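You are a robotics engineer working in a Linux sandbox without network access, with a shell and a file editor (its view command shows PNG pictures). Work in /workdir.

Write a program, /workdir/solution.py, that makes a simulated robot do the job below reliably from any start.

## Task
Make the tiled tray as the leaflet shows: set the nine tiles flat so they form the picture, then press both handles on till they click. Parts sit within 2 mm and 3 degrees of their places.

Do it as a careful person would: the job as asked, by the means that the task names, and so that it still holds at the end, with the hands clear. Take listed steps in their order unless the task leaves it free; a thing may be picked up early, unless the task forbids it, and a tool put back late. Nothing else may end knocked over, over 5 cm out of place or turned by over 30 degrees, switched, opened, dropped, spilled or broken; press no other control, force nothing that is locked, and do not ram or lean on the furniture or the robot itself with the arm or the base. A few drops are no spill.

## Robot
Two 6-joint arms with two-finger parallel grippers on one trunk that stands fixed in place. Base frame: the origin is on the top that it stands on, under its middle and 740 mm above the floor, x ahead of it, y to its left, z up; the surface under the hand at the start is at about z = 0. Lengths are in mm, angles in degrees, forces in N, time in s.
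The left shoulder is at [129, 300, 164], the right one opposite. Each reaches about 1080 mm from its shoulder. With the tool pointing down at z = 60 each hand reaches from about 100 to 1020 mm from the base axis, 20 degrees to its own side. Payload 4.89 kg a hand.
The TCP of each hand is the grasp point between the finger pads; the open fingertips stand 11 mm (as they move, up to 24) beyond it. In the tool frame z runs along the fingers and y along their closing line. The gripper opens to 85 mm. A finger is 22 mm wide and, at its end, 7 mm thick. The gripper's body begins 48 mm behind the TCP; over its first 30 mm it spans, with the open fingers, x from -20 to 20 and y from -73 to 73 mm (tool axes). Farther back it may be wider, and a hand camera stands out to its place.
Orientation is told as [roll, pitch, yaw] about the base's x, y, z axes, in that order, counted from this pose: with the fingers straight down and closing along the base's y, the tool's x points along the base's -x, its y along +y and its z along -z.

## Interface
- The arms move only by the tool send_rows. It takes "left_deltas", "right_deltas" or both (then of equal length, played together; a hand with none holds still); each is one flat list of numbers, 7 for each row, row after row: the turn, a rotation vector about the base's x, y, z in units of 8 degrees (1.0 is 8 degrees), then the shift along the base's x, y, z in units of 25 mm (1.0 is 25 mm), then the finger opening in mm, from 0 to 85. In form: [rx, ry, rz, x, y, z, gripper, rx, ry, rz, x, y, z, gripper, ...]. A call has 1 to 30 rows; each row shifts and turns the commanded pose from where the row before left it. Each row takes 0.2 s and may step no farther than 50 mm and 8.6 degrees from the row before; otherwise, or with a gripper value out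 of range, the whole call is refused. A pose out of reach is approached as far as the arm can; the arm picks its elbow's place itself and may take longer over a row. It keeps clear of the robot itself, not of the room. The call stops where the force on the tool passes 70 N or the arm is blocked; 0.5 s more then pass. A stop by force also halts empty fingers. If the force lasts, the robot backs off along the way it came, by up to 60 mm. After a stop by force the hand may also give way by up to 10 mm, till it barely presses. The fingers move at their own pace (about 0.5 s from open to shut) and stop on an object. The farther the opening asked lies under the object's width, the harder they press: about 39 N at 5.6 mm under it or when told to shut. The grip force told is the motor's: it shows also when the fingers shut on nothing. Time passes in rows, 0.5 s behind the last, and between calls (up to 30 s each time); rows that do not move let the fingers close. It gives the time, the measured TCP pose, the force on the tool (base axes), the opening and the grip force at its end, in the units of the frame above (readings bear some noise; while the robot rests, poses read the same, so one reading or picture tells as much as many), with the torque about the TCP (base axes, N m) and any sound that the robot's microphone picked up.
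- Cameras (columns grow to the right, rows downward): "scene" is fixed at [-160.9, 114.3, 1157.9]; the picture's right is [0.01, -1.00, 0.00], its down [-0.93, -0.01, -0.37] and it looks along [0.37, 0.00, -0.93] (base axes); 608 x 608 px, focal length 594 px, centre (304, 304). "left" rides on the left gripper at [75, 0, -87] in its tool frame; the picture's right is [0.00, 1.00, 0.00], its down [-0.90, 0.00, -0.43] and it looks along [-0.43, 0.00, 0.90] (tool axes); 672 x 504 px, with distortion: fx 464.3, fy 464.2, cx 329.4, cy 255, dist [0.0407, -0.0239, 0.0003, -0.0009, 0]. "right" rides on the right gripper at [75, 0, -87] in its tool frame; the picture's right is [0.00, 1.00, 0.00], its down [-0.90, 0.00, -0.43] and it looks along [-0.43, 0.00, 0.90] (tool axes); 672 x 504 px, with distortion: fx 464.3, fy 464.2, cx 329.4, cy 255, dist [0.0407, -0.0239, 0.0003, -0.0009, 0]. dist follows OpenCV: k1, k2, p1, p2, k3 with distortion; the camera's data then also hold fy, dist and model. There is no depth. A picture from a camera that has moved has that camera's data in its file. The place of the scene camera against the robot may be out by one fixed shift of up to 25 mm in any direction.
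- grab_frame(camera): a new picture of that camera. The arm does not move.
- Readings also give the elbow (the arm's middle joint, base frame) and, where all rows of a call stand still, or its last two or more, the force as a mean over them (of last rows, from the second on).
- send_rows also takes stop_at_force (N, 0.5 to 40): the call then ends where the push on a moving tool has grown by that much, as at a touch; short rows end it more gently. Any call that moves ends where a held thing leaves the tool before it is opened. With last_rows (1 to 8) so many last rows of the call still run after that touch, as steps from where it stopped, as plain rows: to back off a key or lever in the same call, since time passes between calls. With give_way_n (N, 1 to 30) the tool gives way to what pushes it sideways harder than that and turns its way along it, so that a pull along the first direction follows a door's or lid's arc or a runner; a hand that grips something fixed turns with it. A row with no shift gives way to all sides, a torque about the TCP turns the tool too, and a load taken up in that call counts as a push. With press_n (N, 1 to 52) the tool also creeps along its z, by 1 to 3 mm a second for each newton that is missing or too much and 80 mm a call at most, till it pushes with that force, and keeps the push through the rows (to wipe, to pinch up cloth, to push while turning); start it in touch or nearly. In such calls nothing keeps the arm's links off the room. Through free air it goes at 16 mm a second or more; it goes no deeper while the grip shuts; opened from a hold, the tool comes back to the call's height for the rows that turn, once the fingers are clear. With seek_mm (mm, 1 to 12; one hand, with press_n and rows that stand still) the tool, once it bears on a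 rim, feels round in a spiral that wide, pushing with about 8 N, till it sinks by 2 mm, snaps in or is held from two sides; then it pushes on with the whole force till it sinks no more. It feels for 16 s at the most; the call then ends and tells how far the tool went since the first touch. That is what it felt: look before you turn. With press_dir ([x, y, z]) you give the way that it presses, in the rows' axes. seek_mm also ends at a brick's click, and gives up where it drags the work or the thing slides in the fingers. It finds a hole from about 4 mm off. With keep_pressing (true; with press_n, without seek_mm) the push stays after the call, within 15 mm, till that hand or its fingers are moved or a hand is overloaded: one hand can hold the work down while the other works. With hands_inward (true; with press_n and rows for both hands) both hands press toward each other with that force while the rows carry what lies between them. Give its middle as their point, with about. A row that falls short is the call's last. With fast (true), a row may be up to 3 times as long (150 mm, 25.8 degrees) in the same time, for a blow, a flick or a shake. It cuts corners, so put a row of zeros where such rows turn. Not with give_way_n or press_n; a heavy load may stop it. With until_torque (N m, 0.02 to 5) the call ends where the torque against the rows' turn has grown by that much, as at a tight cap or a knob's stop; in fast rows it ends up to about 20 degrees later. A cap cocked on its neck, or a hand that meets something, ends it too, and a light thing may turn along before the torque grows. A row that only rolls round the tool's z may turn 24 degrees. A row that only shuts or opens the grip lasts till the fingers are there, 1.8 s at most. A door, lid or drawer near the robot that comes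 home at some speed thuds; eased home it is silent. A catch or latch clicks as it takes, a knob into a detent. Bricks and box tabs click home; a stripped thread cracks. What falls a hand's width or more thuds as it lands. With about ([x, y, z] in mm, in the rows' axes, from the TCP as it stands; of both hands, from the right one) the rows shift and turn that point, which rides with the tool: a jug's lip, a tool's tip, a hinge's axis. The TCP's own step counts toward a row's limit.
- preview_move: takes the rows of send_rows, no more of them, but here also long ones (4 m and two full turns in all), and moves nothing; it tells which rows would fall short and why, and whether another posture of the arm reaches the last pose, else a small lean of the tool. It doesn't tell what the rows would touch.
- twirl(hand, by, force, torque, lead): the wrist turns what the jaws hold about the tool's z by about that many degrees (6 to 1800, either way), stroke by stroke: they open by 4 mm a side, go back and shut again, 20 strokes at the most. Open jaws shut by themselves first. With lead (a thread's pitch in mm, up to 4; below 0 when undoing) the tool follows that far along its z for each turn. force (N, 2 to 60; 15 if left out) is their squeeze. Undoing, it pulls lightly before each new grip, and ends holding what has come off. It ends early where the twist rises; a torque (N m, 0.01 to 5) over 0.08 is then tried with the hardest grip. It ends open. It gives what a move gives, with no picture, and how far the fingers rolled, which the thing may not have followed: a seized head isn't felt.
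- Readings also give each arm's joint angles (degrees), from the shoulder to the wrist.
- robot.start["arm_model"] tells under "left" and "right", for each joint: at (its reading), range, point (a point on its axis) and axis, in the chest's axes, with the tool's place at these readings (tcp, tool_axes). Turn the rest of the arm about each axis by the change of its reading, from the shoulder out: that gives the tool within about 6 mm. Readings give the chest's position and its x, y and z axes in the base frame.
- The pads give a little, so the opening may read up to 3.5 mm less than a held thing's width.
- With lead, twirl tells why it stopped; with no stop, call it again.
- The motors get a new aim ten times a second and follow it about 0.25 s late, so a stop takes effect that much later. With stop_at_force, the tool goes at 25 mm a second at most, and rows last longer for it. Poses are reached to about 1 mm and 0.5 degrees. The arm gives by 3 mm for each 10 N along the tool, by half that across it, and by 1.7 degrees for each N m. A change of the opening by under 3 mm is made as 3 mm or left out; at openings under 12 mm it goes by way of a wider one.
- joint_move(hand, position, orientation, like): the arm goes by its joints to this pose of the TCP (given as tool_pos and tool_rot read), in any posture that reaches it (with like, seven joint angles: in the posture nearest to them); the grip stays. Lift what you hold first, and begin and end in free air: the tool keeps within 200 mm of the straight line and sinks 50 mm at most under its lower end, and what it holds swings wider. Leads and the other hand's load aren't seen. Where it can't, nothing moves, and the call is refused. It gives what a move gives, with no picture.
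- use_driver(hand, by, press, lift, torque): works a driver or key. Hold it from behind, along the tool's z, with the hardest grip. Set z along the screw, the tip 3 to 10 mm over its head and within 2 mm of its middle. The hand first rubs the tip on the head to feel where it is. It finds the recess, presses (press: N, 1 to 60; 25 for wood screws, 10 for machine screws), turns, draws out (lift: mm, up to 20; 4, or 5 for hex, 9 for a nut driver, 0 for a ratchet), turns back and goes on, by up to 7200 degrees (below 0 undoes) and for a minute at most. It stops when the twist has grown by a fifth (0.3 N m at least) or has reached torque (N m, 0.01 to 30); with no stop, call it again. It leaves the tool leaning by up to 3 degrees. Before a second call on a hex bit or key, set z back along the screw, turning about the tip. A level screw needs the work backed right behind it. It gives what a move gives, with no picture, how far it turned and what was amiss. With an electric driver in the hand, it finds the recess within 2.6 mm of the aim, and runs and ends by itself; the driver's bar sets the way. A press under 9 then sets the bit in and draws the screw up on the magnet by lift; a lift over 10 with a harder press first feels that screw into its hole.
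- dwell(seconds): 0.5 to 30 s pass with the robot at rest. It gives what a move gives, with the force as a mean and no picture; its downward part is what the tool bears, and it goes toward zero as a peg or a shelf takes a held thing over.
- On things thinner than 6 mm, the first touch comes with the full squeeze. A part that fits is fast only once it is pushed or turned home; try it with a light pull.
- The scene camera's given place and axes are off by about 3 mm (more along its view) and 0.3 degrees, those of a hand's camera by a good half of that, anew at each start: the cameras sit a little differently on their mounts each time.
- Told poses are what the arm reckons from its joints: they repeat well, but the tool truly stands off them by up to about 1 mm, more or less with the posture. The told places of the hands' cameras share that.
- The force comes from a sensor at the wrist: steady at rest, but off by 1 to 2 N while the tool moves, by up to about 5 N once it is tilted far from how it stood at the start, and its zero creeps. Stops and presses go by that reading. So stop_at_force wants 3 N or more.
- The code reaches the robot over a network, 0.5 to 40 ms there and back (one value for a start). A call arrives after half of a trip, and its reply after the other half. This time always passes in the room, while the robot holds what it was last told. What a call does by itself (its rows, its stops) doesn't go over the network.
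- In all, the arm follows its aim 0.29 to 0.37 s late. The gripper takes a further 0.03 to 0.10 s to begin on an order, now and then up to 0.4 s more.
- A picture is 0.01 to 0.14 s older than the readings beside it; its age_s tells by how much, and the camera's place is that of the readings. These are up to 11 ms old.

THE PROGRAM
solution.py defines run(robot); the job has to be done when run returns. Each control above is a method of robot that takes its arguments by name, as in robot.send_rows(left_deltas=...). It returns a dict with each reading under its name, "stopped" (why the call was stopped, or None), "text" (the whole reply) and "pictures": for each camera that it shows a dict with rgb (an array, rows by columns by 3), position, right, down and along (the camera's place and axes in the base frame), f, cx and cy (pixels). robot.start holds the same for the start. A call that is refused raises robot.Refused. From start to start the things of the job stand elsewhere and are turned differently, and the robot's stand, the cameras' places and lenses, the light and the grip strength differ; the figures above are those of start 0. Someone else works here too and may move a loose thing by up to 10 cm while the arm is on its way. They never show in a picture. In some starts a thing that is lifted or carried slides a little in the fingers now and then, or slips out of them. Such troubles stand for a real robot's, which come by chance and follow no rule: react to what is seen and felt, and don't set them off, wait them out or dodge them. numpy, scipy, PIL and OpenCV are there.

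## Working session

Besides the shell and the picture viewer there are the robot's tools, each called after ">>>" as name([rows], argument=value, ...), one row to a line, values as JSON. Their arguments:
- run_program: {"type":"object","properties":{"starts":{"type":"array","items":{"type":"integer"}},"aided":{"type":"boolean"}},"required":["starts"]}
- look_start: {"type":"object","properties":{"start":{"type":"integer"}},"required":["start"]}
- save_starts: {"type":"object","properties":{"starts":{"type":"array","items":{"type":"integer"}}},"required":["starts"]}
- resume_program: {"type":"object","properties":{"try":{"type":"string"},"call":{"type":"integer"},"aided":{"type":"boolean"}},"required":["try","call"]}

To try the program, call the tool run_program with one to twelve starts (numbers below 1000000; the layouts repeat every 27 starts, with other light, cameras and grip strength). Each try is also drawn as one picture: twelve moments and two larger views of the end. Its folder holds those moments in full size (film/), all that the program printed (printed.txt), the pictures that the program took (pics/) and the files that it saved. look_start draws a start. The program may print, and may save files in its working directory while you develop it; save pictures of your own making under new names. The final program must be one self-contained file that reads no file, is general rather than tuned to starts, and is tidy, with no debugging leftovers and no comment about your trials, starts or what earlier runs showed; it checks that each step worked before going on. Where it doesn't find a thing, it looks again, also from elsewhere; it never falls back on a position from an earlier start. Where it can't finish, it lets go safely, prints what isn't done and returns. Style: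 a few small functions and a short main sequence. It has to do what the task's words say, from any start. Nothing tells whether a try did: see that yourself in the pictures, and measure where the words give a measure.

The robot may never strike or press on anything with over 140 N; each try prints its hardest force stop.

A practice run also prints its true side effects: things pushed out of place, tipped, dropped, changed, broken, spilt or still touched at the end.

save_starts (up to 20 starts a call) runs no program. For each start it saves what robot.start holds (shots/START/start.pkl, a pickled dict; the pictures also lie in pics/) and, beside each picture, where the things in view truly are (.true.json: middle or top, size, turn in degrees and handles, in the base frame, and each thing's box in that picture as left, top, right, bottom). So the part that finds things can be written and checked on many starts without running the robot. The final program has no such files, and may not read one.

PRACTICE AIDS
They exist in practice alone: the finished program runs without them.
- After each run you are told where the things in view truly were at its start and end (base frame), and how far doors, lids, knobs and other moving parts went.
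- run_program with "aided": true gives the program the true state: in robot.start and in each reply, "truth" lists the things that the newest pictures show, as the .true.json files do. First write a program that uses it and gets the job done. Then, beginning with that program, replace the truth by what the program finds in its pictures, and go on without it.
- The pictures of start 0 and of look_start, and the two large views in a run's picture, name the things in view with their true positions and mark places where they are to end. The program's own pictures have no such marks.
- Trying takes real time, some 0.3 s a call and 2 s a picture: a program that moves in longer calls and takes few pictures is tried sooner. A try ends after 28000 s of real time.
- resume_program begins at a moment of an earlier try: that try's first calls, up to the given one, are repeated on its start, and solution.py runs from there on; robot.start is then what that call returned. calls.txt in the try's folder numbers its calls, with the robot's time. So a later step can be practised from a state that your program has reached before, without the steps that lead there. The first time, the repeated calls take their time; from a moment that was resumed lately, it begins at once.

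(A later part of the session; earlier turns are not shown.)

View /workdir/pics/a.png

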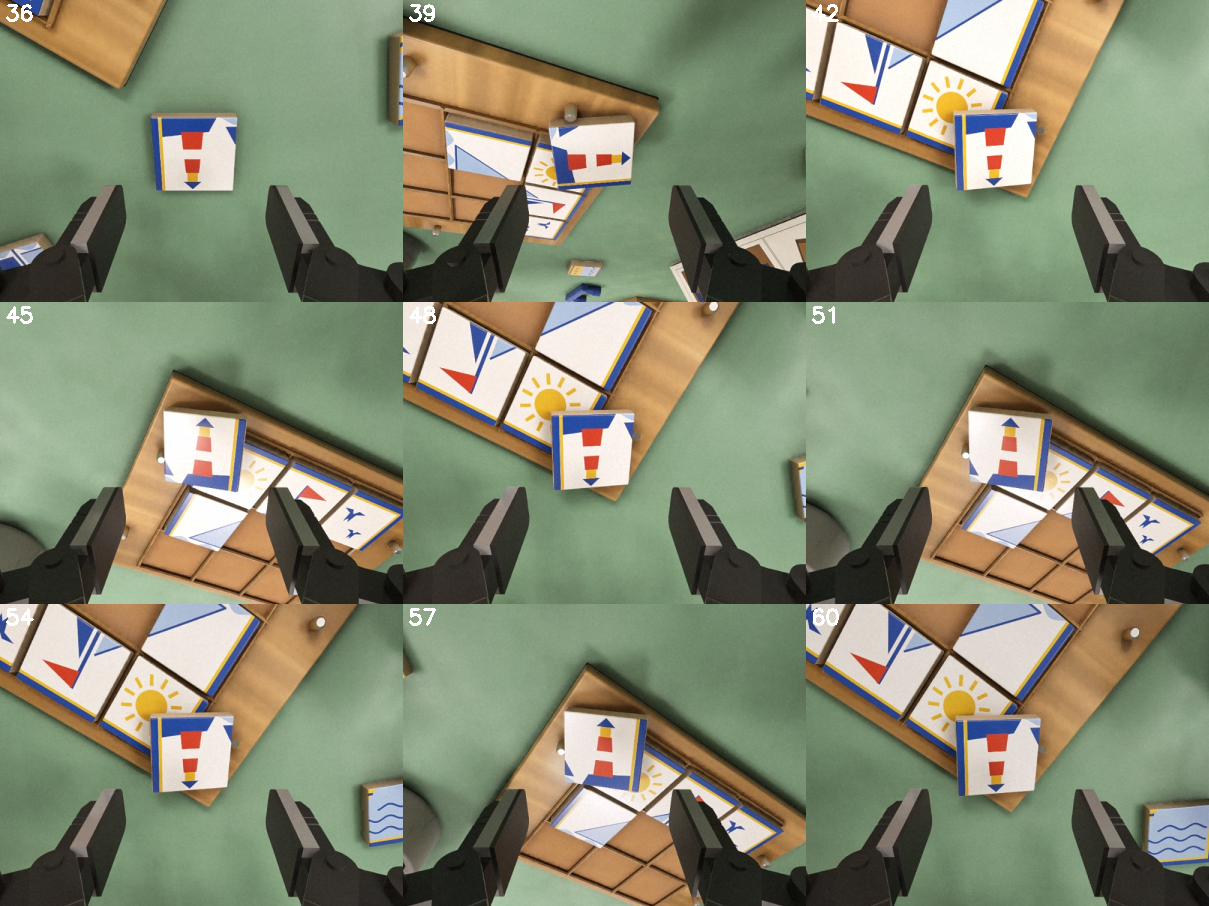

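```bash
cd /workdir && ls && wc -l src/*.py && cat src/a_head.py src/b_vision.py
```

```text
art.png
asm.py
build.sh
cal9.pkl
col.py
dev.py
e1.py
e2.py
ed.py
exp.sh
explib.py
full.py
lay.py
lay2.py
layouts.pkl
log.sh
off.py
pics
runs
shots
solution.py
src
start0
sum.sh
t1.py
t10.py
t11.py
t12.py
t13.py
t14.py
t15.py
t16.py
t17.py
t18.py
t2.py
t20.py
t3.py
t4.py
t5.py
t6.py
t7.py
t8.py
t9.py
vis.py
x1.py
x2.py
x3.py
x4.py
x5.py
  112 src/a_head.py
  422 src/b_vision.py
  215 src/c_arm.py
  260 src/d_cell.py
  445 src/e_job.py
   55 src/z_debug.py
    1 src/z_handles.py
 1510 total
"""Make the tiled tray: set the nine picture tiles into the board, then press on both handles.

Lengths are in mm and angles in degrees.  Things have 4 x 4 frames in the robot's base frame.
A hand pose is [x, y, z, yaw, pitch]: the fingers' closing line always stays level.
"""
import collections
import itertools
import re

import cv2
import numpy as np
from scipy.spatial.transform import Rotation

# The parts.  A tile's frame is the middle of its face, with x to the picture's right.  The
# board's is the middle of its underside, with x along it.  A handle's lies midway between its
# feet, with x along the bar and z up the posts.
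TILE, TILE_HEIGHT, PITCH = 50.0, 10.0, 54.5
BOARD, BOARD_TOP, RIB_TOP = np.array([244.0, 188.0]), 14.0, 18.0
PEG_X, PEG_TOP = 107.0, 24.0
POST_X, POST_RADIUS, BAR, HANDLE_HEIGHT = 42.0, 9.0, np.array([108.0, 14.0, 13.0]), 42.0

# Column and row of each tile.  The rows go in the leaflet's order, each with its ends first,
# which leaves the fingers the most room.
CELLS = {"sun": (-1, 1), "swallow": (1, 1), "flag": (0, 1),
         "foresail": (-1, 0), "lighthouse": (1, 0), "mainsail": (0, 0),
         "sardine": (-1, -1), "wave": (1, -1), "hull": (0, -1)}
HANDLES = ["first handle", "second handle"]
PARTS = [*CELLS, *HANDLES]

TABLE_COLOUR = np.array([112.0, 138.0, 106.0])


# ---------------------------------------------------------------- frames and fitting

def frame(x=0.0, y=0.0, z=0.0, yaw=0.0, pitch=0.0, roll=0.0):
    result = np.eye(4)
    result[:3, :3] = Rotation.from_euler("xyz", [roll, pitch, yaw], degrees=True).as_matrix()
    result[:3, 3] = x, y, z
    return result


def apply(place, points):
    return np.asarray(points, float) @ place[:3, :3].T + place[:3, 3]


def wrap(angle):
    return (angle + 180) % 360 - 180


def yaw_of(place):
    return np.degrees(np.arctan2(place[1, 0], place[0, 0]))


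def tilt_of(place):
    return np.degrees(np.arccos(np.clip(place[2, 2], -1, 1)))


def apart(a, b):
    """Level distance between two frames."""
    return np.linalg.norm(a[:2, 3] - b[:2, 3])


def near(a, b, distance, angle):
    return apart(a, b) < distance and abs(wrap(yaw_of(a) - yaw_of(b))) < angle


def corners(low, high):
    return np.array(list(itertools.product(*zip(low, high))), float)


def grid(xs, ys, z=0.0):
    x, y = np.meshgrid(xs, ys)
    return np.stack([x, y, np.full(x.shape, z)], -1)


def nudged(place, step):
    """A frame shifted and turned about its own origin: x, y, z, yaw, pitch, roll in base axes."""
    result = frame(0, 0, 0, *step[3:]) @ place
    result[:3, 3] = place[:3, 3] + step[:3]
    return result


FLAT, UPRIGHT, FREE = [0, 1, 3], [0, 1, 2, 3], [0, 1, 2, 3, 4, 5]


def solve(residuals, count, probe=0.2, rounds=8):
    """Gauss-Newton from zero for `count` unknowns."""
    x = np.zeros(count)
    for _ in range(rounds):
        slopes = np.stack([residuals(x + d) - residuals(x - d) for d in np.eye(count) * probe], 1)
        step = np.linalg.lstsq(slopes / (2 * probe), -residuals(x), rcond=1e-4)[0]
        x += np.clip(step, -5, 5)
        if np.abs(step).max() < probe / 8:
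            break
    return x


def refine(place, residuals, axes, probe=0.2):
    """The frame near `place`, moved only along `axes`, with the least squared residuals."""
    spread = np.eye(6)[axes]
    return nudged(place, solve(lambda x: residuals(nudged(place, x @ spread)), len(axes), probe) @ spread)


def blur(image, sigma):
    return cv2.GaussianBlur(image, (0, 0), sigma)


def fill_hull(image, pixels, value):
    points = np.round(np.clip(pixels, -9000, 9000) * 16).astype(np.int32)
    cv2.fillConvexPoly(image, cv2.convexHull(points), value, shift=4)


# ---------------------------------------------------------------- pictures

CAMERA_AT, CAMERA_LEAN = np.array([75.0, 0.0, -87.0]), 25.5
MOUNTING = frame(*CAMERA_AT, pitch=-CAMERA_LEAN) @ frame(yaw=90)


def tip_length(opening):
    """How far the fingertips stand beyond the TCP."""
    return np.interp(opening, [0, 18, 35, 50, 60, 70, 85], [23.8, 24.0, 22.9, 20.8, 18.8, 16.3, 11.0])


def finger_boxes(opening):
    """One finger as boxes in the tool frame, each as its low and its high corner."""
    tip, pad = tip_length(opening), opening / 2
    return [((-11, pad, tip - 40), (11, pad + 7, tip)),
            ((-11, pad, tip - 40), (11, pad + 15, tip - 14)),
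            ((-19, pad, tip - 70), (19, pad + 30, tip - 38))]


class View:
    """A picture from a hand camera, with its colours scaled so that the table looks standard."""

    def __init__(self, picture, tool, opening, mounting):
        self.tool, self.camera = tool, tool @ mounting
        self.focal = np.array([picture["f"], picture.get("fy", picture["f"])])
        self.centre = np.array([picture["cx"], picture["cy"]])
        self.dist = np.array(picture.get("dist", np.zeros(5)), float)
        self.rgb = picture["rgb"].astype(np.float32)
        red, green, blue = cv2.split(blur(self.rgb, 1))
        table, overexposed = (green > 1.04 * red) & (green > 1.1 * blue) & (green > 50), red > 240
        if table.mean() > 0.01:
            self.rgb *= TABLE_COLOUR / np.median(self.rgb[table], 0)
        red, green, blue = cv2.split(blur(self.rgb, 0.8))
        self.green = np.float32((red < 0.93 * green) & (blue < 0.91 * green) & (green > 35) & ~overexposed)
        self.wood = np.float32((red > 1.08 * green) & (green > 1.18 * blue) & (green > 35))
        least = np.minimum(red, green)
        self.blue = np.clip(((blue - least) / (blue + least + 20) - 0.02) / 0.12, 0, 1)
        self.open = np.ones_like(self.green)
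        for box, side in itertools.product(finger_boxes(opening), (1, -1)):
            self.hide(apply(tool, corners(*box) * [1, side, 1]))

    def project(self, points):
        local = (points - self.camera[:3, 3]) @ self.camera[:3, :3]
        flat = np.clip(local[..., :2] / np.maximum(local[..., 2:], 1), -1.3, 1.3)
        x, y = flat[..., 0], flat[..., 1]
        k1, k2, p1, p2, k3 = self.dist
        r = x * x + y * y
        gain = 1 + r * (k1 + r * (k2 + r * k3))
        bent = [x * gain + 2 * p1 * x * y + p2 * (r + 2 * x * x), y * gain + 2 * p2 * x * y + p1 * (r + 2 * y * y)]
        return np.stack(bent, -1) * self.focal + self.centre

    def on_level(self, pixels, z, camera=None):
        """Where the rays through these pixels meet the height z."""
        camera = self.camera if camera is None else camera
        flat = (np.reshape(pixels, (-1, 1, 2)) - self.centre) / self.focal
        flat = cv2.undistortPoints(flat, np.eye(3), self.dist)[:, 0]
        rays = np.c_[flat, np.ones(len(flat))] @ camera[:3, :3].T
        return camera[:3, 3] + rays * ((z - camera[2, 3]) / np.minimum(rays[:, 2], -0.05))[:, None]

    def sample(self, image, points):
        """The image's values at a grid of points in space; zero outside the picture."""
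        return cv2.remap(image, np.float32(self.project(points)), None, cv2.INTER_LINEAR)

    def hide(self, points):
        """Mark what a convex body covers in the picture as not seen."""
        fill_hull(self.open, self.project(points), 0)

    def pixel_size(self, place):
        return np.linalg.norm(place[:3, 3] - self.camera[:3, 3]) / self.focal[0]


# The table as a map: rows run along y, columns along x.
MAP_STEP, MAP_ORIGIN = 2.0, np.array([-200.0, -900.0])
MAP_POINTS = grid(np.arange(MAP_ORIGIN[0], 860, MAP_STEP), np.arange(MAP_ORIGIN[1], 900, MAP_STEP))


def on_map(points):
    return (np.asarray(points)[..., :2] - MAP_ORIGIN) / MAP_STEP


# ---------------------------------------------------------------- finding tiles

ART_SCALE, ART_HALF = 8, 85


def draw_picture():
    """The leaflet's picture over the whole board, x to the right and y downward from its middle."""
    white, sky, navy, yellow, red = (220, 212, 198), (160, 175, 198), (42, 66, 135), (220, 175, 40), (200, 62, 40)
    art = np.full((2 * ART_HALF * ART_SCALE,) * 2 + (3,), white, np.uint8)

    def shape(colour, points):
        pixels = (np.reshape(points, (-1, 2)) + ART_HALF) * ART_SCALE - 0.5
        cv2.fillPoly(art, [np.round(pixels * 16).astype(np.int32)], colour, shift=4)

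    def stroke(colour, width, points):
        points = np.reshape(points, (-1, 2))
        along = np.gradient(points, axis=0)
        side = along[:, ::-1] * [1, -1] / np.linalg.norm(along, axis=1)[:, None] * width / 2
        shape(colour, np.r_[points + side, (points - side)[::-1]])

    def disc(colour, x, y, radius):
        turn = np.linspace(0, 2 * np.pi, 40)
        shape(colour, np.c_[x + radius * np.cos(turn), y + radius * np.sin(turn)])

    def wave(start, end, y, height, period, crest):
        x = np.linspace(start, end, 200)
        return np.c_[x, y - height * np.cos(2 * np.pi * (x - crest) / period)]

    shape(sky, np.r_[wave(-80, 80, 22.9, 2.3, 23.6, 6.2), [(80, 80), (-80, 80)]])
    disc(yellow, -50.8, -50.8, 9.6)
    for turn in np.radians(np.arange(0, 360, 30)):
        stroke(yellow, 1.9, np.outer([12.2, 18.5], [np.cos(turn), np.sin(turn)]) - 50.8)
    shape(sky, [-8, -42.7, -58.7, 19.4, -8, 19.4])
    stroke(navy, 1.1, [-8, -42.7, -58.7, 19.4])
    stroke(navy, 1.1, [-58.7, 19.4, -8, 19.4])
    shape(navy, [-1.5, -49.1, 36.1, 19.3, -1.5, 19.3])
    stroke(navy, 1.9, [-4.7, -66.9, -4.7, 27])
    shape(red, [-4.7, -66.7, 16, -61.3, -4.7, -55.7])
    bird = np.array([(0, 0), (3, -4), (9.7, -3), (3, 0), (2, 8.8), (0, 4.8)])
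    for x, y, size in (42.7, -59.7, 1), (57.2, -43.2, 0.76):
        shape(navy, np.r_[bird, bird[::-1] * [-1, 1]] * size + [x, y])
    shape(navy, [40.6, 27, 45.9, 16.3, 75, 12.9, 75, 27])
    for colour, top, bottom, narrow, wide in ((navy, -23.2, -17.6, 0, 5.7), (yellow, -17.6, -11.1, 3.2, 3.2),
                                              (red, -11.1, -1.7, 3.9, 4.8), (red, 5.1, 16.4, 5.4, 6.5)):
        shape(colour, [55.5 - narrow, top, 55.5 + narrow, top, 55.5 + wide, bottom, 55.5 - wide, bottom])
    shape(yellow, [-51.3, 27, 37.2, 27, 21, 48.8, -23.8, 48.8])
    stroke(navy, 1.9, [-45.8, 31.5, 32.8, 33.7])
    for x in -12.9, 0, 12.9:
        disc(navy, x, 40.8, 2.2)
    fish = np.array([(-67.6, 0), (-64.5, 2.5), (-60, 4.2), (-55, 4.6), (-48, 3.5), (-38.5, 0.6), (-32.8, 4.6), (-35.2, 0)])
    shape(navy, np.r_[fish, fish[::-1] * [1, -1]] + [0, 57.1])
    disc(white, -63.5, 56.8, 1.2)
    stroke(white, 0.9, [-57.4, 58.1, -41, 57.6])
    stroke(white, 0.9, [-60, 54.2, -58.9, 57.1, -60, 60])
    for start, y in (36, 45.7), (27, 55.5), (-19.5, 65.2):
        stroke(navy, 1.3, wave(start, 71.9, y, 2, 18.6, 44.3))
    for colour, inner in (yellow, 73.3), (navy, 75.2):
        edge = round((ART_HALF - inner) * ART_SCALE)
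        art[:edge] = art[-edge:] = art[:, :edge] = art[:, -edge:] = colour
    return blur(art.astype(np.float32), 1.5)


PICTURE = draw_picture()


def tile_face(name, points, art=PICTURE):
    """The colours of a tile's face at a grid of points in its own frame."""
    pixels = ((points[..., :2] + np.array(CELLS[name]) * PITCH) * [1, -1] + ART_HALF) * ART_SCALE - 0.5
    return cv2.remap(art, np.float32(pixels), None, cv2.INTER_LINEAR)


FACE_GRID = grid(np.arange(-24, 24.1, 0.5), np.arange(-24, 24.1, 0.5))


def pattern(colours, seen, size):
    """A patch without its shadows and gloss: fine less coarse blur, scaled by its local strength."""
    def mean(image, sigma):
        return np.atleast_3d(blur(image * seen[..., None], sigma)) / (blur(seen, sigma)[..., None] + 1e-3)

    band = mean(colours, size) - mean(colours, 2 * size)
    strength = np.sqrt(mean((band * band).mean(2, keepdims=True), 3 * size) + 9)
    return (band * seen[..., None] / strength)[::2, ::2].ravel()


def fit_tile(view, name, place, axes):
    """Lay the tile's face over the picture.  Gives its frame and a score of up to 1."""
    face = blur(tile_face(name, FACE_GRID), max(0.3, 1.8 * view.pixel_size(place)))
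    for size, free in (4, FLAT), (1.5, axes):
        seen = np.float32(view.sample(view.open, apply(place, FACE_GRID)) > 0.99)
        if seen.mean() < 0.6:
            return place, 0.0

        def shown(at):
            return pattern(view.sample(view.rgb, apply(at, FACE_GRID)), seen, size)

        model = pattern(face, seen, size)
        place = refine(place, lambda at: shown(at) - model, free)
    found = shown(place)
    return place, float(found @ model / (np.linalg.norm(found) * np.linalg.norm(model) + 1e-6))


def score_of(fit):
    return fit[1]


def fit_any_tile(view, name, place):
    """As fit_tile, at the height and tilt expected unless the picture clearly shows others."""
    flat, score = fit_tile(view, name, place, FLAT)
    if not 0.3 < score < 0.93:
        return flat, score
    free, better = fit_tile(view, name, flat, FREE)
    return (free, better) if better > score + 0.08 and -5 < free[2, 3] - place[2, 3] < 45 else (flat, score)


def unit_rows(patches):
    patches = (patches - patches.mean(1, keepdims=True)).reshape(len(patches), -1)
    return patches / (np.linalg.norm(patches, axis=1, keepdims=True) + 1e-6)


DISC = np.array([(x, y) for x in range(-11, 12) for y in range(-11, 12) if x * x + y * y <= 130])
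TURNS = np.arange(0, 360, 7.5)


def turned_faces():
    """Every tile's face in every turn, sampled on a disc of map cells."""
    art, disc = blur(PICTURE, 1.5 * ART_SCALE), np.c_[DISC * MAP_STEP, np.zeros(len(DISC))]
    points = np.array([apply(frame(yaw=-turn), disc) for turn in TURNS])
    return {name: unit_rows(tile_face(name, points, art)) for name in CELLS}


FACES = turned_faces()


def find_tiles(view, names):
    """The named tiles that the view shows face up: {name: (frame, score)}."""
    level = MAP_POINTS + [0, 0, TILE_HEIGHT]
    colours = blur(view.sample(view.rgb, level), 0.6)
    red, _, blue = cv2.split(cv2.blur(colours, (19, 19)))
    solid = cv2.blur(view.sample(view.open * (1 - view.green), level), (19, 19)) > 0.93
    solid &= (blue > np.maximum(red / 2, 60)) & (level[..., 0] < 640)
    rows, columns = np.nonzero(solid[12:-12, 12:-12])
    if not len(rows):
        return {}
    rows, columns = rows + 12, columns + 12
    patches = unit_rows(colours[rows[:, None] + DISC[:, 1], columns[:, None] + DISC[:, 0]])
    found = {}
    for name in names:
        match = patches @ FACES[name].T
        best, spot = match.max(0), match.argmax(0)
        peaks = (best >= np.maximum(np.roll(best, 1), np.roll(best, -1))) & (best > max(0.6, best.max() - 0.15))
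        fits = [fit_tile(view, name, frame(*level[rows[spot[k]], columns[spot[k]]], TURNS[k]), FLAT)
                for k in [k for k in np.argsort(-best) if peaks[k]][:4]]
        found[name] = fit_any_tile(view, name, max(fits, key=score_of)[0]) if fits else (None, 0)
    return {name: fit for name, fit in found.items() if fit[1] > TILE_SCORE}


TILE_SCORE = 0.75


# ---------------------------------------------------------------- finding the board

def board_edges(view, place, reach):
    """Points of the board's top edge against the table: their pixels, and their edges' normals."""
    eye = apply(np.linalg.inv(place), view.camera[:3, 3])
    redness = view.rgb[..., 0] - view.rgb[..., 1]
    offsets = np.arange(-reach - 2, reach + 2.01, 0.2)
    pixels, normals = [np.zeros((0, 2))], [np.zeros((0, 3))]
    for normal in np.array([(1, 0, 0), (-1, 0, 0), (0, 1, 0), (0, -1, 0)]):
        along = normal[[1, 0, 2]]
        depth, length = abs(normal[:2]) @ BOARD / 2, abs(along[:2]) @ BOARD / 2
        if eye @ normal > depth - 3:
            continue
        line = np.arange(-length + 6, length - 5, 1.0)[:, None] * along + normal * depth + [0, 0, BOARD_TOP]
        points = apply(place, line[:, None] + offsets[:, None] * normal)
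        drop = -np.gradient(blur(view.sample(redness, points), 3), axis=1)
        green, wood, seen = (view.sample(mask, points) for mask in (view.green, view.wood, view.open))
        for i in range(0, len(line), 3):
            k = 10 + drop[i, 10:-10].argmax()
            near = slice(k - 10, k + 11)
            if green[i, k + 10] > 0.5 and wood[i, k - 10] > 0.5 and seen[i, near].min() > 0.99:
                weights = np.maximum(drop[i, near] - drop[i, k] / 3, 1e-9)
                pixels.append(view.project(weights @ points[i, near] / weights.sum())[None])
                normals.append(normal[None])
    return np.concatenate(pixels), np.concatenate(normals)


def edge_misfit(view, place, edges, camera=None):
    pixels, normals = edges
    points = apply(np.linalg.inv(place), view.on_level(pixels, BOARD_TOP, camera))
    return (points * normals).sum(1) - abs(normals[:, :2]) @ BOARD / 2


def fit_board(view, place, reach=8):
    """The board's frame from its outline, with the edge points that agree with it."""
    for reach, tolerance in (reach, 3), (3, 1.5):
        edges = board_edges(view, place, reach)
        if len(edges[0]) < 12:
            break
        errors, start = np.zeros(len(edges[0])), place
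        for _ in range(3):
            weights = 1 / np.sqrt(1 + (errors / (tolerance / 3)) ** 2)
            place = refine(place, lambda at: np.r_[weights * edge_misfit(view, at, edges),
                                                   0.2 * (at - start)[:2, 3]], FLAT)
            errors = edge_misfit(view, place, edges)
        edges = tuple(part[abs(errors) < tolerance] for part in edges)
    return place, edges


def fit_mounting(views, board):
    """The camera's frame in the tool's and the board's frame that suit all views, or None."""
    def unpack(x):
        return mounting @ frame(*x[:3], *x[3:6] / 8), nudged(board, [*x[6:8], 0, x[8] / 2, 0, 0])

    def misfit(x):
        mount, place = unpack(x)
        return np.concatenate([edge_misfit(view, place, edges, view.tool @ mount) for view, edges in shots])

    mounting = MOUNTING
    for reach in 12, 4, 3:
        for view in views:
            view.camera = view.tool @ mounting
        shots = [(view, fit_board(view, board, reach)[1]) for view in views]
        if sum(len(edges[0]) > 40 for _, edges in shots) < 3:
            return None
        weights = 1
        for _ in range(3):
            x = solve(lambda x: np.r_[weights * misfit(x), 0.4 * x[:6]], 9)
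            errors = misfit(x)
            weights = 1 / np.sqrt(1 + (errors / 0.5) ** 2)
        mounting, board = unpack(x)
    return (mounting, board) if np.percentile(abs(errors), 90) < 0.7 else None


def find_board(wood, green, like):
    """Where the maps show a wooden rectangle with table all round it, turned most like a given frame."""
    wood, green = (cv2.resize(np.float32(mask), None, fx=0.5, fy=0.5, interpolation=cv2.INTER_AREA)
                   for mask in (wood, green))
    points, best = grid(np.arange(-180, 181, 2 * MAP_STEP), np.arange(-180, 181, 2 * MAP_STEP)), (0, None)
    for yaw in yaw_of(like) + np.arange(-90, 90, 3):
        outside = (abs(apply(frame(yaw=-yaw), points)[..., :2]) - BOARD / 2).max(-1)
        rim, ring = np.float32((outside < 0) & (outside > -12)), np.float32((outside > 0) & (outside < 16))
        score = (cv2.filter2D(wood, -1, rim / rim.sum()) + cv2.filter2D(green, -1, ring / ring.sum())) / 2
        row, column = np.unravel_index(score.argmax(), score.shape)
        if score[row, column] > best[0]:
            best = score[row, column], frame(*MAP_POINTS[2 * row, 2 * column] + [1, 1, 0], yaw)
    return best[1] if best[0] > 0.75 else None


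def pocket(name):
    """The frame of a seated tile in the board's."""
    return frame(*np.array(CELLS[name]) * PITCH, BOARD_TOP + TILE_HEIGHT)


def tile_body(place):
    return apply(place, corners((-TILE / 2, -TILE / 2, -TILE_HEIGHT), (TILE / 2, TILE / 2, 0)))


# ---------------------------------------------------------------- finding handles

def handle_parts():
    """The handle as convex bodies: its bar, and each post with its taper."""
    turn = np.linspace(0, 2 * np.pi, 24, endpoint=False)
    under = HANDLE_HEIGHT - BAR[2]
    inner = corners([*(1.5 - BAR[:2] / 2), under + 1.5], [*(BAR[:2] / 2 - 1.5), HANDLE_HEIGHT - 1.5])
    rounding = corners((-1, -1, -1), (1, 1, 1)) * 0.87
    bar = (inner[:, None] + np.r_[rounding, 1.5 * np.eye(3), -1.5 * np.eye(3)]).reshape(-1, 3)
    post = np.concatenate([np.c_[radius * np.cos(turn), radius * np.sin(turn), np.full(24, z)]
                           for radius, z in ((POST_RADIUS, 0), (POST_RADIUS, 13.5), (6, under))])
    return [bar, post + [POST_X, 0, 0], post - [POST_X, 0, 0]]


HANDLE_PARTS = handle_parts()

# How a handle can rest on the table, about the middle of its outline.
RESTS = {"standing": frame(),
         "lying": frame(0, 0, 8.45, roll=94) @ frame(z=-HANDLE_HEIGHT / 2),
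         "upside down": frame(z=HANDLE_HEIGHT, roll=180)}


def rest_of(place):
    return min(RESTS, key=lambda rest: abs(RESTS[rest][2, 2] - place[2, 2]))


def handle_body(place):
    return apply(place, np.concatenate(HANDLE_PARTS))


def fit_handle(view, place, axes, widths=(4.0, 1.2, 0.5)):
    """Lay the handle's outline over the blue in the picture.  Gives its frame and a score of up to 1."""
    size = view.pixel_size(place)
    for width in widths:
        pixels, sigma = view.project(handle_body(place)), max(width / size, 1)
        low = np.maximum(pixels.min(0) - 4 * sigma - 4, 0).astype(int)
        high = np.minimum(pixels.max(0) + 4 * sigma + 4, view.blue.shape[::-1]).astype(int)
        if (high - low).min() < 10:
            return place, 0.0
        window = slice(low[1], high[1]), slice(low[0], high[0])

        def outline(at):
            fine = np.zeros((high - low)[::-1] * 3, np.uint8)
            for part in HANDLE_PARTS:
                fill_hull(fine, (view.project(apply(at, part)) - low) * 3 + 1, 255)
            return np.float32(cv2.resize(fine, tuple(high - low), interpolation=cv2.INTER_AREA)) / 255

        zone = view.open[window] * (blur(outline(place), sigma + 1) > 0.002)
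        blue = cv2.morphologyEx(view.blue[window], cv2.MORPH_CLOSE, np.ones((3, 3)))
        skip = int(sigma)
        place = refine(place, lambda at: blur((outline(at) - blue) * zone, sigma)[::skip, ::skip].ravel(),
                       axes, probe=width / 2)
    model = outline(place)
    whole = (model * zone).sum() > 0.5 * model.sum() > 0
    return place, float(whole * (np.minimum(model, blue) * zone).sum() / ((np.maximum(model, blue) * zone).sum() + 1))


def blue_share(view, place):
    """How much of a handle's outline is blue in the picture."""
    outline = np.zeros_like(view.blue)
    for part in HANDLE_PARTS:
        fill_hull(outline, view.project(apply(place, part)), 1)
    return (outline * view.open * view.blue).sum() / ((outline * view.open).sum() + 1)


HANDLE_SCORE = 0.8


def find_handles(view):
    """The handles that the view shows whole and resting on the table: [(frame, score)]."""
    level = MAP_POINTS + [0, 0, 15]
    blue = np.uint8(view.sample(view.blue * view.open, level) > 0.5)
    found = []
    for contour in cv2.findContours(blue, cv2.RETR_EXTERNAL, cv2.CHAIN_APPROX_NONE)[0]:
        centre, size, angle = cv2.minAreaRect(contour)
        if not (85 < max(size) * MAP_STEP < 170 and 8 < min(size) * MAP_STEP < 75):
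            continue
        x, y = np.array(centre) * MAP_STEP + MAP_ORIGIN
        yaw = angle + (90 if size[1] > size[0] else 0)
        fits = [fit_handle(view, frame(x, y, 0, yaw + turn) @ RESTS[rest], FLAT)
                for rest, turn in (("standing", 0), ("lying", 0), ("lying", 180), ("upside down", 0))]
        found.append(max(fits, key=score_of))
    return [fit for fit in found if fit[1] > HANDLE_SCORE]
```

```bash
cd /workdir && cat src/c_arm.py src/d_cell.py
```

```text
# ---------------------------------------------------------------- arms

FINGERS_DOWN = np.diag([-1.0, 1.0, -1.0, 1.0])
WRIST_BACK, WRIST_ASIDE, WRIST_LINK = 242.0, 134.0, 100.0


class Setback(Exception):
    """A step did not work; the job looks again and retries."""


def tool_frame(pose):
    return frame(*pose) @ FINGERS_DOWN


def hand_pose(tool):
    yaw, pitch = np.arctan2(-tool[0, 1], tool[1, 1]), np.arctan2(tool[2, 0], -tool[2, 2])
    return np.r_[tool[:3, 3], np.degrees([yaw, pitch])]


def raised(pose, height):
    return pose + [0, 0, height, 0, 0]


def backed(pose, distance):
    """The pose drawn back along the fingers."""
    return pose - np.r_[tool_frame(pose)[:3, 2], 0, 0] * distance


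def way_back(pose, distance):
    """A path back along the fingers.  A hand that lies flat first goes level, out from under a handle's bar."""
    if pose[4] > 60:
        pose = np.r_[backed(pose, 25)[:2], pose[2:]]
    return [pose, backed(pose, distance)]


def aimed(point, distance, yaw, pitch):
    """The pose that has a point in the middle of the hand camera's picture."""
    eye = np.asarray(point) - tool_frame([0, 0, 0, yaw, pitch - CAMERA_LEAN])[:3, 2] * distance
    return np.r_[eye - apply(tool_frame([0, 0, 0, yaw, pitch]), CAMERA_AT), yaw, pitch]


def filled(low, high, spacing=7):
    axes = [np.linspace(a, b, int(np.ceil((b - a) / spacing)) + 1) for a, b in zip(low, high)]
    return np.array(list(itertools.product(*axes)))


def hand_points(opening):
    """Points that fill the fingers, the gripper's body, the camera and the wrist, in the tool frame."""
    finger = np.concatenate([filled(*box) for box in finger_boxes(opening)])
    shaft = filled((-50, -50, -290), (50, 50, -80), 12.5)
    shaft = shaft[np.hypot(*shaft[:, :2].T) <= np.where(shaft[:, 2] < -150, 50, 38)]
    return np.r_[finger, finger * [1, -1, 1], filled((-20, -73, -78), (20, 73, -48), 15), shaft,
                 filled(CAMERA_AT - 24, CAMERA_AT + 24, 16)]


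def subdivided(path, step, turn=8.0):
    poses = [path[0]]
    for a, b in zip(path, path[1:]):
        count = max(np.linalg.norm(b[:3] - a[:3]) / step, np.linalg.norm(b[3:] - a[3:]) / turn, 1)
        poses += list(np.linspace(a, b, int(np.ceil(count)) + 1)[1:])
    return poses


class Arm:
    def __init__(self, robot, name, readings):
        self.robot, self.name, self.readings = robot, name, readings
        self.side = 1 if name == "left" else -1
        self.shoulder = np.add(readings["arm_model"][name]["point"][0], readings["chest position"])
        self.base = self.shoulder[:2]
        self.opening, self.mounting, self.load, self.parked = 85.0, None, None, False
        self.heard = ""
        self.lag = np.zeros(3)      # how far the joints' friction keeps the hand from its commanded place

    def reading(self, what):
        return np.array(self.readings[f"{self.name}_{what}"], float)

    @property
    def tool(self):
        return frame(*self.reading("tool_pos"), *self.reading("tool_rot")[::-1]) @ FINGERS_DOWN

    @property
    def pose(self):
        joints = self.reading("joint angles")
        return self.wound(hand_pose(self.tool), self.side * (joints[-1] - joints[0]))

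    @property
    def carried(self):
        """The frame of the part that the hand holds."""
        return self.tool @ np.linalg.inv(self.load.held)

    @property
    def gap(self):
        return float(self.reading("finger_gap"))

    def wrist(self, pose):
        """Bearing and distance of the wrist from the arm's base."""
        x, y = backed(pose, WRIST_BACK)[:2] - self.base
        return self.side * (wrap(self.side * np.degrees(np.arctan2(y, x)) - 20) + 20), np.hypot(x, y)

    def heading(self, pose):
        """The way the arm points, which is the yaw at which the last joint is in its middle."""
        bearing, distance = self.wrist(pose)
        return bearing + self.side * np.degrees(np.arcsin(WRIST_ASIDE / max(distance, WRIST_ASIDE)))

    def wound(self, pose, yaw=None):
        """The same pose with its yaw counted from another one, by default from the arm's heading."""
        yaw = self.heading(pose) if yaw is None else yaw
        return np.r_[pose[:3], yaw + wrap(pose[3] - yaw), pose[4]]

    def twist(self, pose):
        return abs(wrap(pose[3] - self.heading(pose)))

    def wrist_joint(self, pose):
        """The joint at the forearm's end, and the way in which its housing stands off the wrist."""
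        heading = np.radians(self.heading(pose))
        outward = self.side * np.array([-np.sin(heading), np.cos(heading), 0])
        link = self.side * np.cross(outward, tool_frame(pose)[:3, 2])
        return backed(pose, WRIST_BACK)[:3] + WRIST_LINK * link / np.linalg.norm(link), outward

    def wrist_points(self, pose):
        """Points under that housing, but not over the arm's own base, which the robot minds itself."""
        joint, outward = self.wrist_joint(pose)
        points = joint + np.outer([0, 60, 127], outward)[:, None] + corners((-55, -55, -55), (55, 55, 0))
        return points[np.linalg.norm(points[..., :2] - self.base, axis=-1) > 85]

    def strain(self, pose):
        """How far the arm is folded or stretched: 0 at ease, 1 at its limit."""
        joint, outward = self.wrist_joint(pose)
        stretch = np.linalg.norm(joint + WRIST_ASIDE * outward - self.shoulder)
        return max((330 - self.wrist(pose)[1]) / 95, (225 - stretch) / 95, (stretch - 620) / 180, 0)

    def may_reach(self, pose):
        return self.strain(pose) < 1 and self.twist(pose) < 168

    def around(self, bearing, distance, z, yaw, pitch):
        """The pose that has the wrist at this bearing and distance from the arm's base."""
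        wrist = self.base + distance * np.array([np.cos(np.radians(bearing)), np.sin(np.radians(bearing))])
        return np.r_[backed(np.r_[wrist, 0, yaw, pitch], -WRIST_BACK)[:2], z, yaw, pitch]

    def upright(self, outward, distance, z):
        """Fingers down and untwisted, at a bearing counted outward from straight ahead."""
        pose = self.around(self.side * outward, distance, z, 0, 0)
        return np.r_[pose[:3], self.heading(pose), 0]

    def arc(self, start, goal):
        """Poses that swing the wrist round the arm's base."""
        a, b = (np.r_[self.wrist(pose), pose[2:]] for pose in (start, goal))
        count = int(np.clip(max(abs(b - a)[[0, 3, 4]] / [20, 45, 20]) + 2, 2, 8))
        return [self.around(*between) for between in np.linspace(a, b, count)[1:]]

    def rows(self, path):
        tools = [frame(*self.lag) @ self.tool] + [tool_frame(pose) for pose in path]
        return [[*Rotation.from_matrix(b[:3, :3] @ a[:3, :3].T).as_rotvec(degrees=True) / 8,
                 *(b - a)[:3, 3] / 25, self.opening] for a, b in zip(tools, tools[1:])]

    def can_follow(self, path):
        try:
            reply = self.robot.preview_move(**{f"{self.name}_deltas": np.ravel(self.rows(path)).tolist()})
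        except self.robot.Refused:
            return False
        return "fall short" not in reply["text"]

    def send(self, rows, **options):
        """Play rows; tells whether they were stopped."""
        self.parked, self.lag = False, np.zeros(3)
        for i in range(0, len(rows), 30):
            deltas = np.ravel(rows[i:i + 30]).tolist()
            try:
                self.readings = self.robot.send_rows(**{f"{self.name}_deltas": deltas}, **options)
            except self.robot.Refused as refusal:
                raise Setback(f"a move was refused: {refusal}") from None
            self.heard += str(self.readings.get("heard", ""))
            if self.readings["stopped"]:
                return True
        return False

    def still(self, count):
        return [[0, 0, 0, 0, 0, 0, self.opening]] * count

    def follow(self, path, step=45.0, within=15.0):
        rows = self.rows(subdivided([self.pose, *path], step)[1:])
        stopped = self.send(rows + self.still(1))
        short = path[-1][:3] - self.pose[:3]
        if stopped or np.linalg.norm(short) > within:
            raise Setback(f"the {self.name} arm fell short: {self.readings['stopped'] or 'out of its reach'}")
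        if np.linalg.norm(short) < 1.1:
            self.lag = short * (1 if len(rows) < 3 else 0.5)

    def settle(self, pose):
        """Go exactly to a pose nearby."""
        self.follow([pose], step=15)
        if not self.lag.any():
            self.follow([pose], step=15, within=1.8)

    def withdraw(self, distance):
        self.follow(way_back(self.pose, distance), step=15, within=np.inf)

    def rise(self, height):
        """Go straight up, if the hand is under this height."""
        if self.pose[2] < height:
            self.follow([raised(self.pose, height - self.pose[2])], within=np.inf)

    def feel(self, pose, force=4.0, step=1.5):
        """Creep toward a pose; tells whether something was touched."""
        return self.send(self.rows(subdivided([self.pose, pose], step)[1:]), stop_at_force=force)

    def grip(self, opening):
        self.opening = float(opening)
        self.send(self.still(3))

    def look(self):
        picture = self.robot.grab_frame(camera=self.name)["pictures"][self.name]
        return View(picture, self.tool, self.gap, MOUNTING if self.mounting is None else self.mounting)


# ---------------------------------------------------------------- the bench

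HIGH = 370.0

# Radii and heights of the robot's own parts that stand on the table.
SHOULDER_STEPS, MAST_STEPS = [(84, 50), (64, 235)], [(52, 50), (26, 1000)]

# Bearings outward from straight ahead, and distances from an arm's base, to look down from.
SURVEY = [(30, 320), (-15, 340), (-45, 520), (-70, 320)]
WIDER_SURVEY = [(70, 300), (20, 540), (-15, 520), (-45, 250), (-60, 640), (-85, 450), (-95, 280)]

SLIDES = (0, 4, 8)      # how far a part may slide down in the fingers

# What a hand holds: the part, the tool's frame in the part's, its width, and the pose it was taken in.
Load = collections.namedtuple("Load", "name held width origin")


def body(name, place):
    return handle_body(place) if name in HANDLES else tile_body(place)


def board_bodies(place):
    """The board as convex bodies: its plate, its ribs and its pegs."""
    boxes = [((0, 0), BOARD / 2, BOARD_TOP), ((0, 0), np.full(2, 1.55 * PITCH), RIB_TOP)]
    boxes += [(peg, np.full(2, 3), PEG_TOP) for peg in corners((-PEG_X, -POST_X), (PEG_X, POST_X))]
    return [apply(place, corners([*(centre - half), 0], [*(centre + half), top])) for centre, half, top in boxes]


def middle(name, place):
    return place @ frame(z=HANDLE_HEIGHT / 2) if name in HANDLES else place


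def load_points(name, held):
    """Points that fill a held part, in the tool frame."""
    if name in HANDLES:
        return apply(np.linalg.inv(held), filled((-54, -9, 0), (54, 9, HANDLE_HEIGHT), 14))
    return apply(np.linalg.inv(held), filled((-25, -25, -TILE_HEIGHT), (25, 25, 0), 12.5))


def fit_part(view, name, place):
    """A part's frame near the one expected, or None if the view doesn't show it there."""
    if name in HANDLES:
        found, score = fit_handle(view, place, FLAT)
        return found if score > HANDLE_SCORE else None
    found, score = fit_any_tile(view, name, place)
    return found if score > (0.55 if near(found, place, 6, 4) else TILE_SCORE) else None


def fit_held_tile(view, name, place):
    """The frame of a tile that may have slid down in the fingers, or None if it isn't seen there."""
    found, score = max((fit_tile(view, name, frame(z=-slid) @ place, UPRIGHT) for slid in SLIDES), key=score_of)
    if -1.5 < found[2, 3] - place[2, 3] < 3:
        found, score = fit_tile(view, name, place, FLAT)
    return found if score > 0.55 and near(found, place, 8, 4) else None


class Bench:
    """What is known of the table and the parts on it, and the arms' ways among them."""

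    def __init__(self, robot):
        self.arms = [Arm(robot, name, robot.start) for name in ("right", "left")]
        self.loose = {}      # frames of the parts that lie about
        self.fitted = {}     # frames of the parts that are in place, in the board's frame
        self.lost = {}       # frames at which parts or the board were last seen, where that is in doubt
        self.tried = collections.defaultdict(list)      # the poses in which each part was to be gripped
        self.board, self.measured_by = None, None
        self.table = np.zeros(MAP_POINTS.shape[:2], np.uint8)      # bare, or under a known thing

    def places(self):
        """The frames of all parts whose places are known."""
        return {**self.loose, **{name: self.board @ seat for name, seat in self.fitted.items() if self.board is not None}}

    def heights(self, margin, without=()):
        """A map of how high things stand.  What isn't known to be low is taken to rise like the leaflet."""
        x = np.float32(MAP_POINTS[..., 0])
        low = cv2.morphologyEx(self.table | (x < 200), cv2.MORPH_CLOSE, np.ones((15, 15), np.uint8))
        inside = x - np.maximum.accumulate(np.where(low, x, x.min()), axis=1)
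        heights = np.float32(np.interp(inside * (1 if margin < 8 else 3), [0, 30, 36, 100], [0, 84, 190, 275]))
        heights[x > x[self.table > 0].max(initial=650)] = 2000
        bodies = [body(name, place) for name, place in self.places().items() if name not in without]
        if self.board is not None and "board" not in without:
            bodies += board_bodies(self.board)
        for points in sorted(bodies, key=lambda points: points[:, 2].max()):
            fill_hull(heights, on_map(points), points[:, 2].max())
        columns = [(arm.base, SHOULDER_STEPS) for arm in self.arms] + [((0, 0), MAST_STEPS)]
        for centre, steps in columns:
            for radius, height in steps:
                cv2.circle(heights, tuple(on_map(centre).astype(int).tolist()), int(radius / MAP_STEP), height, -1)
        size = 2 * int(margin / MAP_STEP) + 1
        return cv2.dilate(heights, cv2.getStructuringElement(cv2.MORPH_ELLIPSE, (size, size)))

    def mark_table(self, points):
        around = points[:, None] + corners((-10, -10, 0), (10, 10, 0))
        fill_hull(self.table, on_map(around.reshape(-1, 3)), 1)

    def clear(self, arm, path, heights, points):
        """Whether points that ride with the tool, and the wrist, pass over everything on the map."""
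        for pose in subdivided(path, 10):
            world = np.r_[apply(tool_frame(pose), points), arm.wrist_points(pose)]
            column, row = np.clip(np.round(on_map(world)).astype(int), 0, np.array(heights.shape[::-1]) - 1).T
            if (world[:, 2] < np.where(heights[row, column] > 0, heights[row, column] + 3, -3)).any():
                return False
        return True

    def ways(self, arm, start, goal, heights, points):
        """Clear paths between two poses, lowest and shortest first."""
        for detour, lift in itertools.product((False, True), (0, 25, 60, 150, 300)):
            z = min(min(start[2], goal[2]) + lift, HIGH)
            stops = [raised(pose, max(z - pose[2], 0)) for pose in (start, goal)]
            if detour:
                stops.insert(1, arm.upright(-25, 400, max(stops[0][2], stops[1][2])))
            path = [stops[0]] + [pose for a, b in zip(stops, stops[1:]) for pose in arm.arc(a, b)] + [goal]
            if self.clear(arm, path, heights, points):
                yield path

    def travel(self, arm, goals):
        """Take the hand to the first of these poses that it can get to; tells whether it did."""
        heights, points = self.heights(5), hand_points(arm.opening)
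        if arm.load:
            points = np.r_[hand_points(arm.load.width), load_points(arm.load.name, arm.load.held)]
        for goal in filter(arm.may_reach, goals):
            for path in self.ways(arm, arm.pose, arm.wound(goal), heights, points):
                if arm.can_follow(path):
                    arm.follow(path)
                    return True
        return False

    def draw_in(self, arm):
        """Raise the hand over everything, and bring it away from the far side of the table."""
        arm.rise(HIGH)
        bearing, distance = arm.wrist(arm.pose)
        arm.follow([arm.around(bearing, min(distance, 450), *arm.pose[2:])], within=np.inf)

    def park(self, arm):
        if not arm.parked:
            arm.parked = self.travel(arm, [arm.upright(outward, 480, HIGH) for outward in (125, 90, 50)])

    def use(self, arm):
        """Swing the other arm back, out of this one's way."""
        self.park(self.arms[1 - self.arms.index(arm)])

    def free_first(self):
        return sorted(self.arms, key=lambda arm: arm.parked)

    def look_down(self, arm, point, distance, turn=0):
        """A view of a point from above, or None if the arm can't get there."""
        heading, arm.opening = arm.heading(np.r_[point, 0, 0]) + turn, 85.0
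        poses = [aimed(point, distance, heading + aside, pitch)
                 for pitch, aside in itertools.product((CAMERA_LEAN, 0), (0, -arm.side * 50, arm.side * 50))]
        if not any(map(arm.may_reach, poses)):
            return None
        self.use(arm)
        return arm.look() if self.travel(arm, poses) else None

    def take_in(self, view, scores):
        """Note the bare table and the loose parts that a view shows."""
        self.table |= view.sample(view.green * view.open, MAP_POINTS) > 0.8
        if self.fitted and self.board is None:
            return
        for name, (place, score) in find_tiles(view, CELLS.keys() - self.fitted).items():
            self.note(name, place, score, scores)
        for name, place in self.places().items():
            if name in CELLS or name in self.fitted:
                view.hide(body(name, place))
        handles = [name for name in HANDLES if name not in self.fitted]
        for place, score in find_handles(view) if handles else []:
            same = [name for name in handles if name in self.loose
                    and apart(middle(name, place), middle(name, self.loose[name])) < 40]
            unknown = [name for name in handles if name not in self.loose]
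            self.note((same + unknown + sorted(handles, key=scores.__getitem__))[0], place, score, scores)

    def note(self, name, place, score, scores):
        if score > scores[name]:
            self.loose[name], scores[name] = place, score
            self.mark_table(body(name, place))

    def doubt(self, name):
        """Have a part, or the board, looked for again."""
        if name in self.loose:
            self.lost[name] = self.loose.pop(name)
        elif name in self.fitted:
            self.lost[name] = self.board @ self.fitted.pop(name)
        elif name == "board" and self.board is not None:
            self.lost[name], self.board, self.measured_by = self.board, None, None

    def missing(self):
        return ["board"] * (self.board is None) + [name for name in PARTS if name not in {**self.loose, **self.fitted}]

    def lookouts(self):
        """Arm, point, distance and turn for views: where things were last seen, then all over the table."""
        for name in self.missing():
            if name in self.lost:
                point = [*middle(name, self.lost[name])[:2, 3], 0]
                for arm, turn in itertools.product(self.free_first(), (0, 100)):
                    if name in self.missing():
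                        yield arm, point, 430 if name == "board" else 300, turn
        for spots in SURVEY, WIDER_SURVEY:
            for arm, (outward, distance) in itertools.product(self.free_first(), spots):
                if self.missing() or (spots is SURVEY and not self.lost):
                    yield arm, [*arm.upright(outward, distance, 0)[:2], 0], 460, 0

    def survey(self):
        """Look for whatever is missing."""
        scores, maps = collections.defaultdict(float), np.zeros((2, *self.table.shape), bool)
        for lookout in self.lookouts():
            view = self.look_down(*lookout)
            if view:
                maps |= [view.sample(mask * view.open, MAP_POINTS + [0, 0, BOARD_TOP]) > 0.6
                         for mask in (view.wood, view.green)]
                if self.board is None:
                    self.board = find_board(*maps, self.lost.get("board", frame(yaw=-90)))
                self.take_in(view, scores)
        if self.board is None:
            raise Setback("the board isn't to be seen")
        self.mark_table(board_bodies(self.board)[0])

    def calibrate(self, arm):
        """Find how the hand's camera truly sits, from views of the board from several sides."""
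        centre = self.board[:3, 3] + [0, 0, BOARD_TOP]
        heading, views, arm.opening = arm.heading(np.r_[centre, 0, 0]), [], 85.0
        for distance, turn, pitch in (300, 0, 25), (290, 95, 25), (210, 140, 0), (210, 0, 5), (210, -140, 0), (290, -95, 25):
            poses = [aimed(centre, distance + more, heading + turn * part, pitch) for more in (0, 60) for part in (1, 0.6)]
            if self.travel(arm, poses):
                views.append(arm.look())
        found = fit_mounting(views, self.board)
        if not found:
            self.doubt("board")
            raise Setback("the views of the board don't agree")
        (arm.mounting, self.board), self.measured_by = found, arm

    def measure_board(self, arm, turn=0):
        """Fix the board's place as this arm sees it from above, and give that view."""
        self.use(arm)
        if arm.mounting is None:
            self.calibrate(arm)
        view = self.look_down(arm, self.board[:3, 3], 310, turn)
        if view is None:
            raise Setback("the board can't be looked at")
        board, edges = fit_board(view, self.board)
        if len(np.unique(edges[1], axis=0)) < 3 or len(edges[0]) < 120:
            self.doubt("board")
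            raise Setback("the board isn't where it was")
        self.board, self.measured_by = board, arm
        return view

    def inspect(self):
        """Check from above, from more sides if need be, that all fitted tiles are in their places."""
        unseen = {name: seat for name, seat in self.fitted.items() if name in CELLS}
        for turn in 0, 100, -100:
            view = self.measure_board(self.measured_by or self.free_first()[0], turn)
            places = {name: fit_part(view, name, self.board @ seat) for name, seat in unseen.items()}
            unseen = {name: unseen[name] for name, place in places.items()
                      if place is None or not near(place, self.board @ unseen[name], 1.9, 2.8)}
            if not unseen:
                return
        for name in unseen:
            self.doubt(name)
        raise Setback(f"out of place: {', '.join(unseen)}")
```

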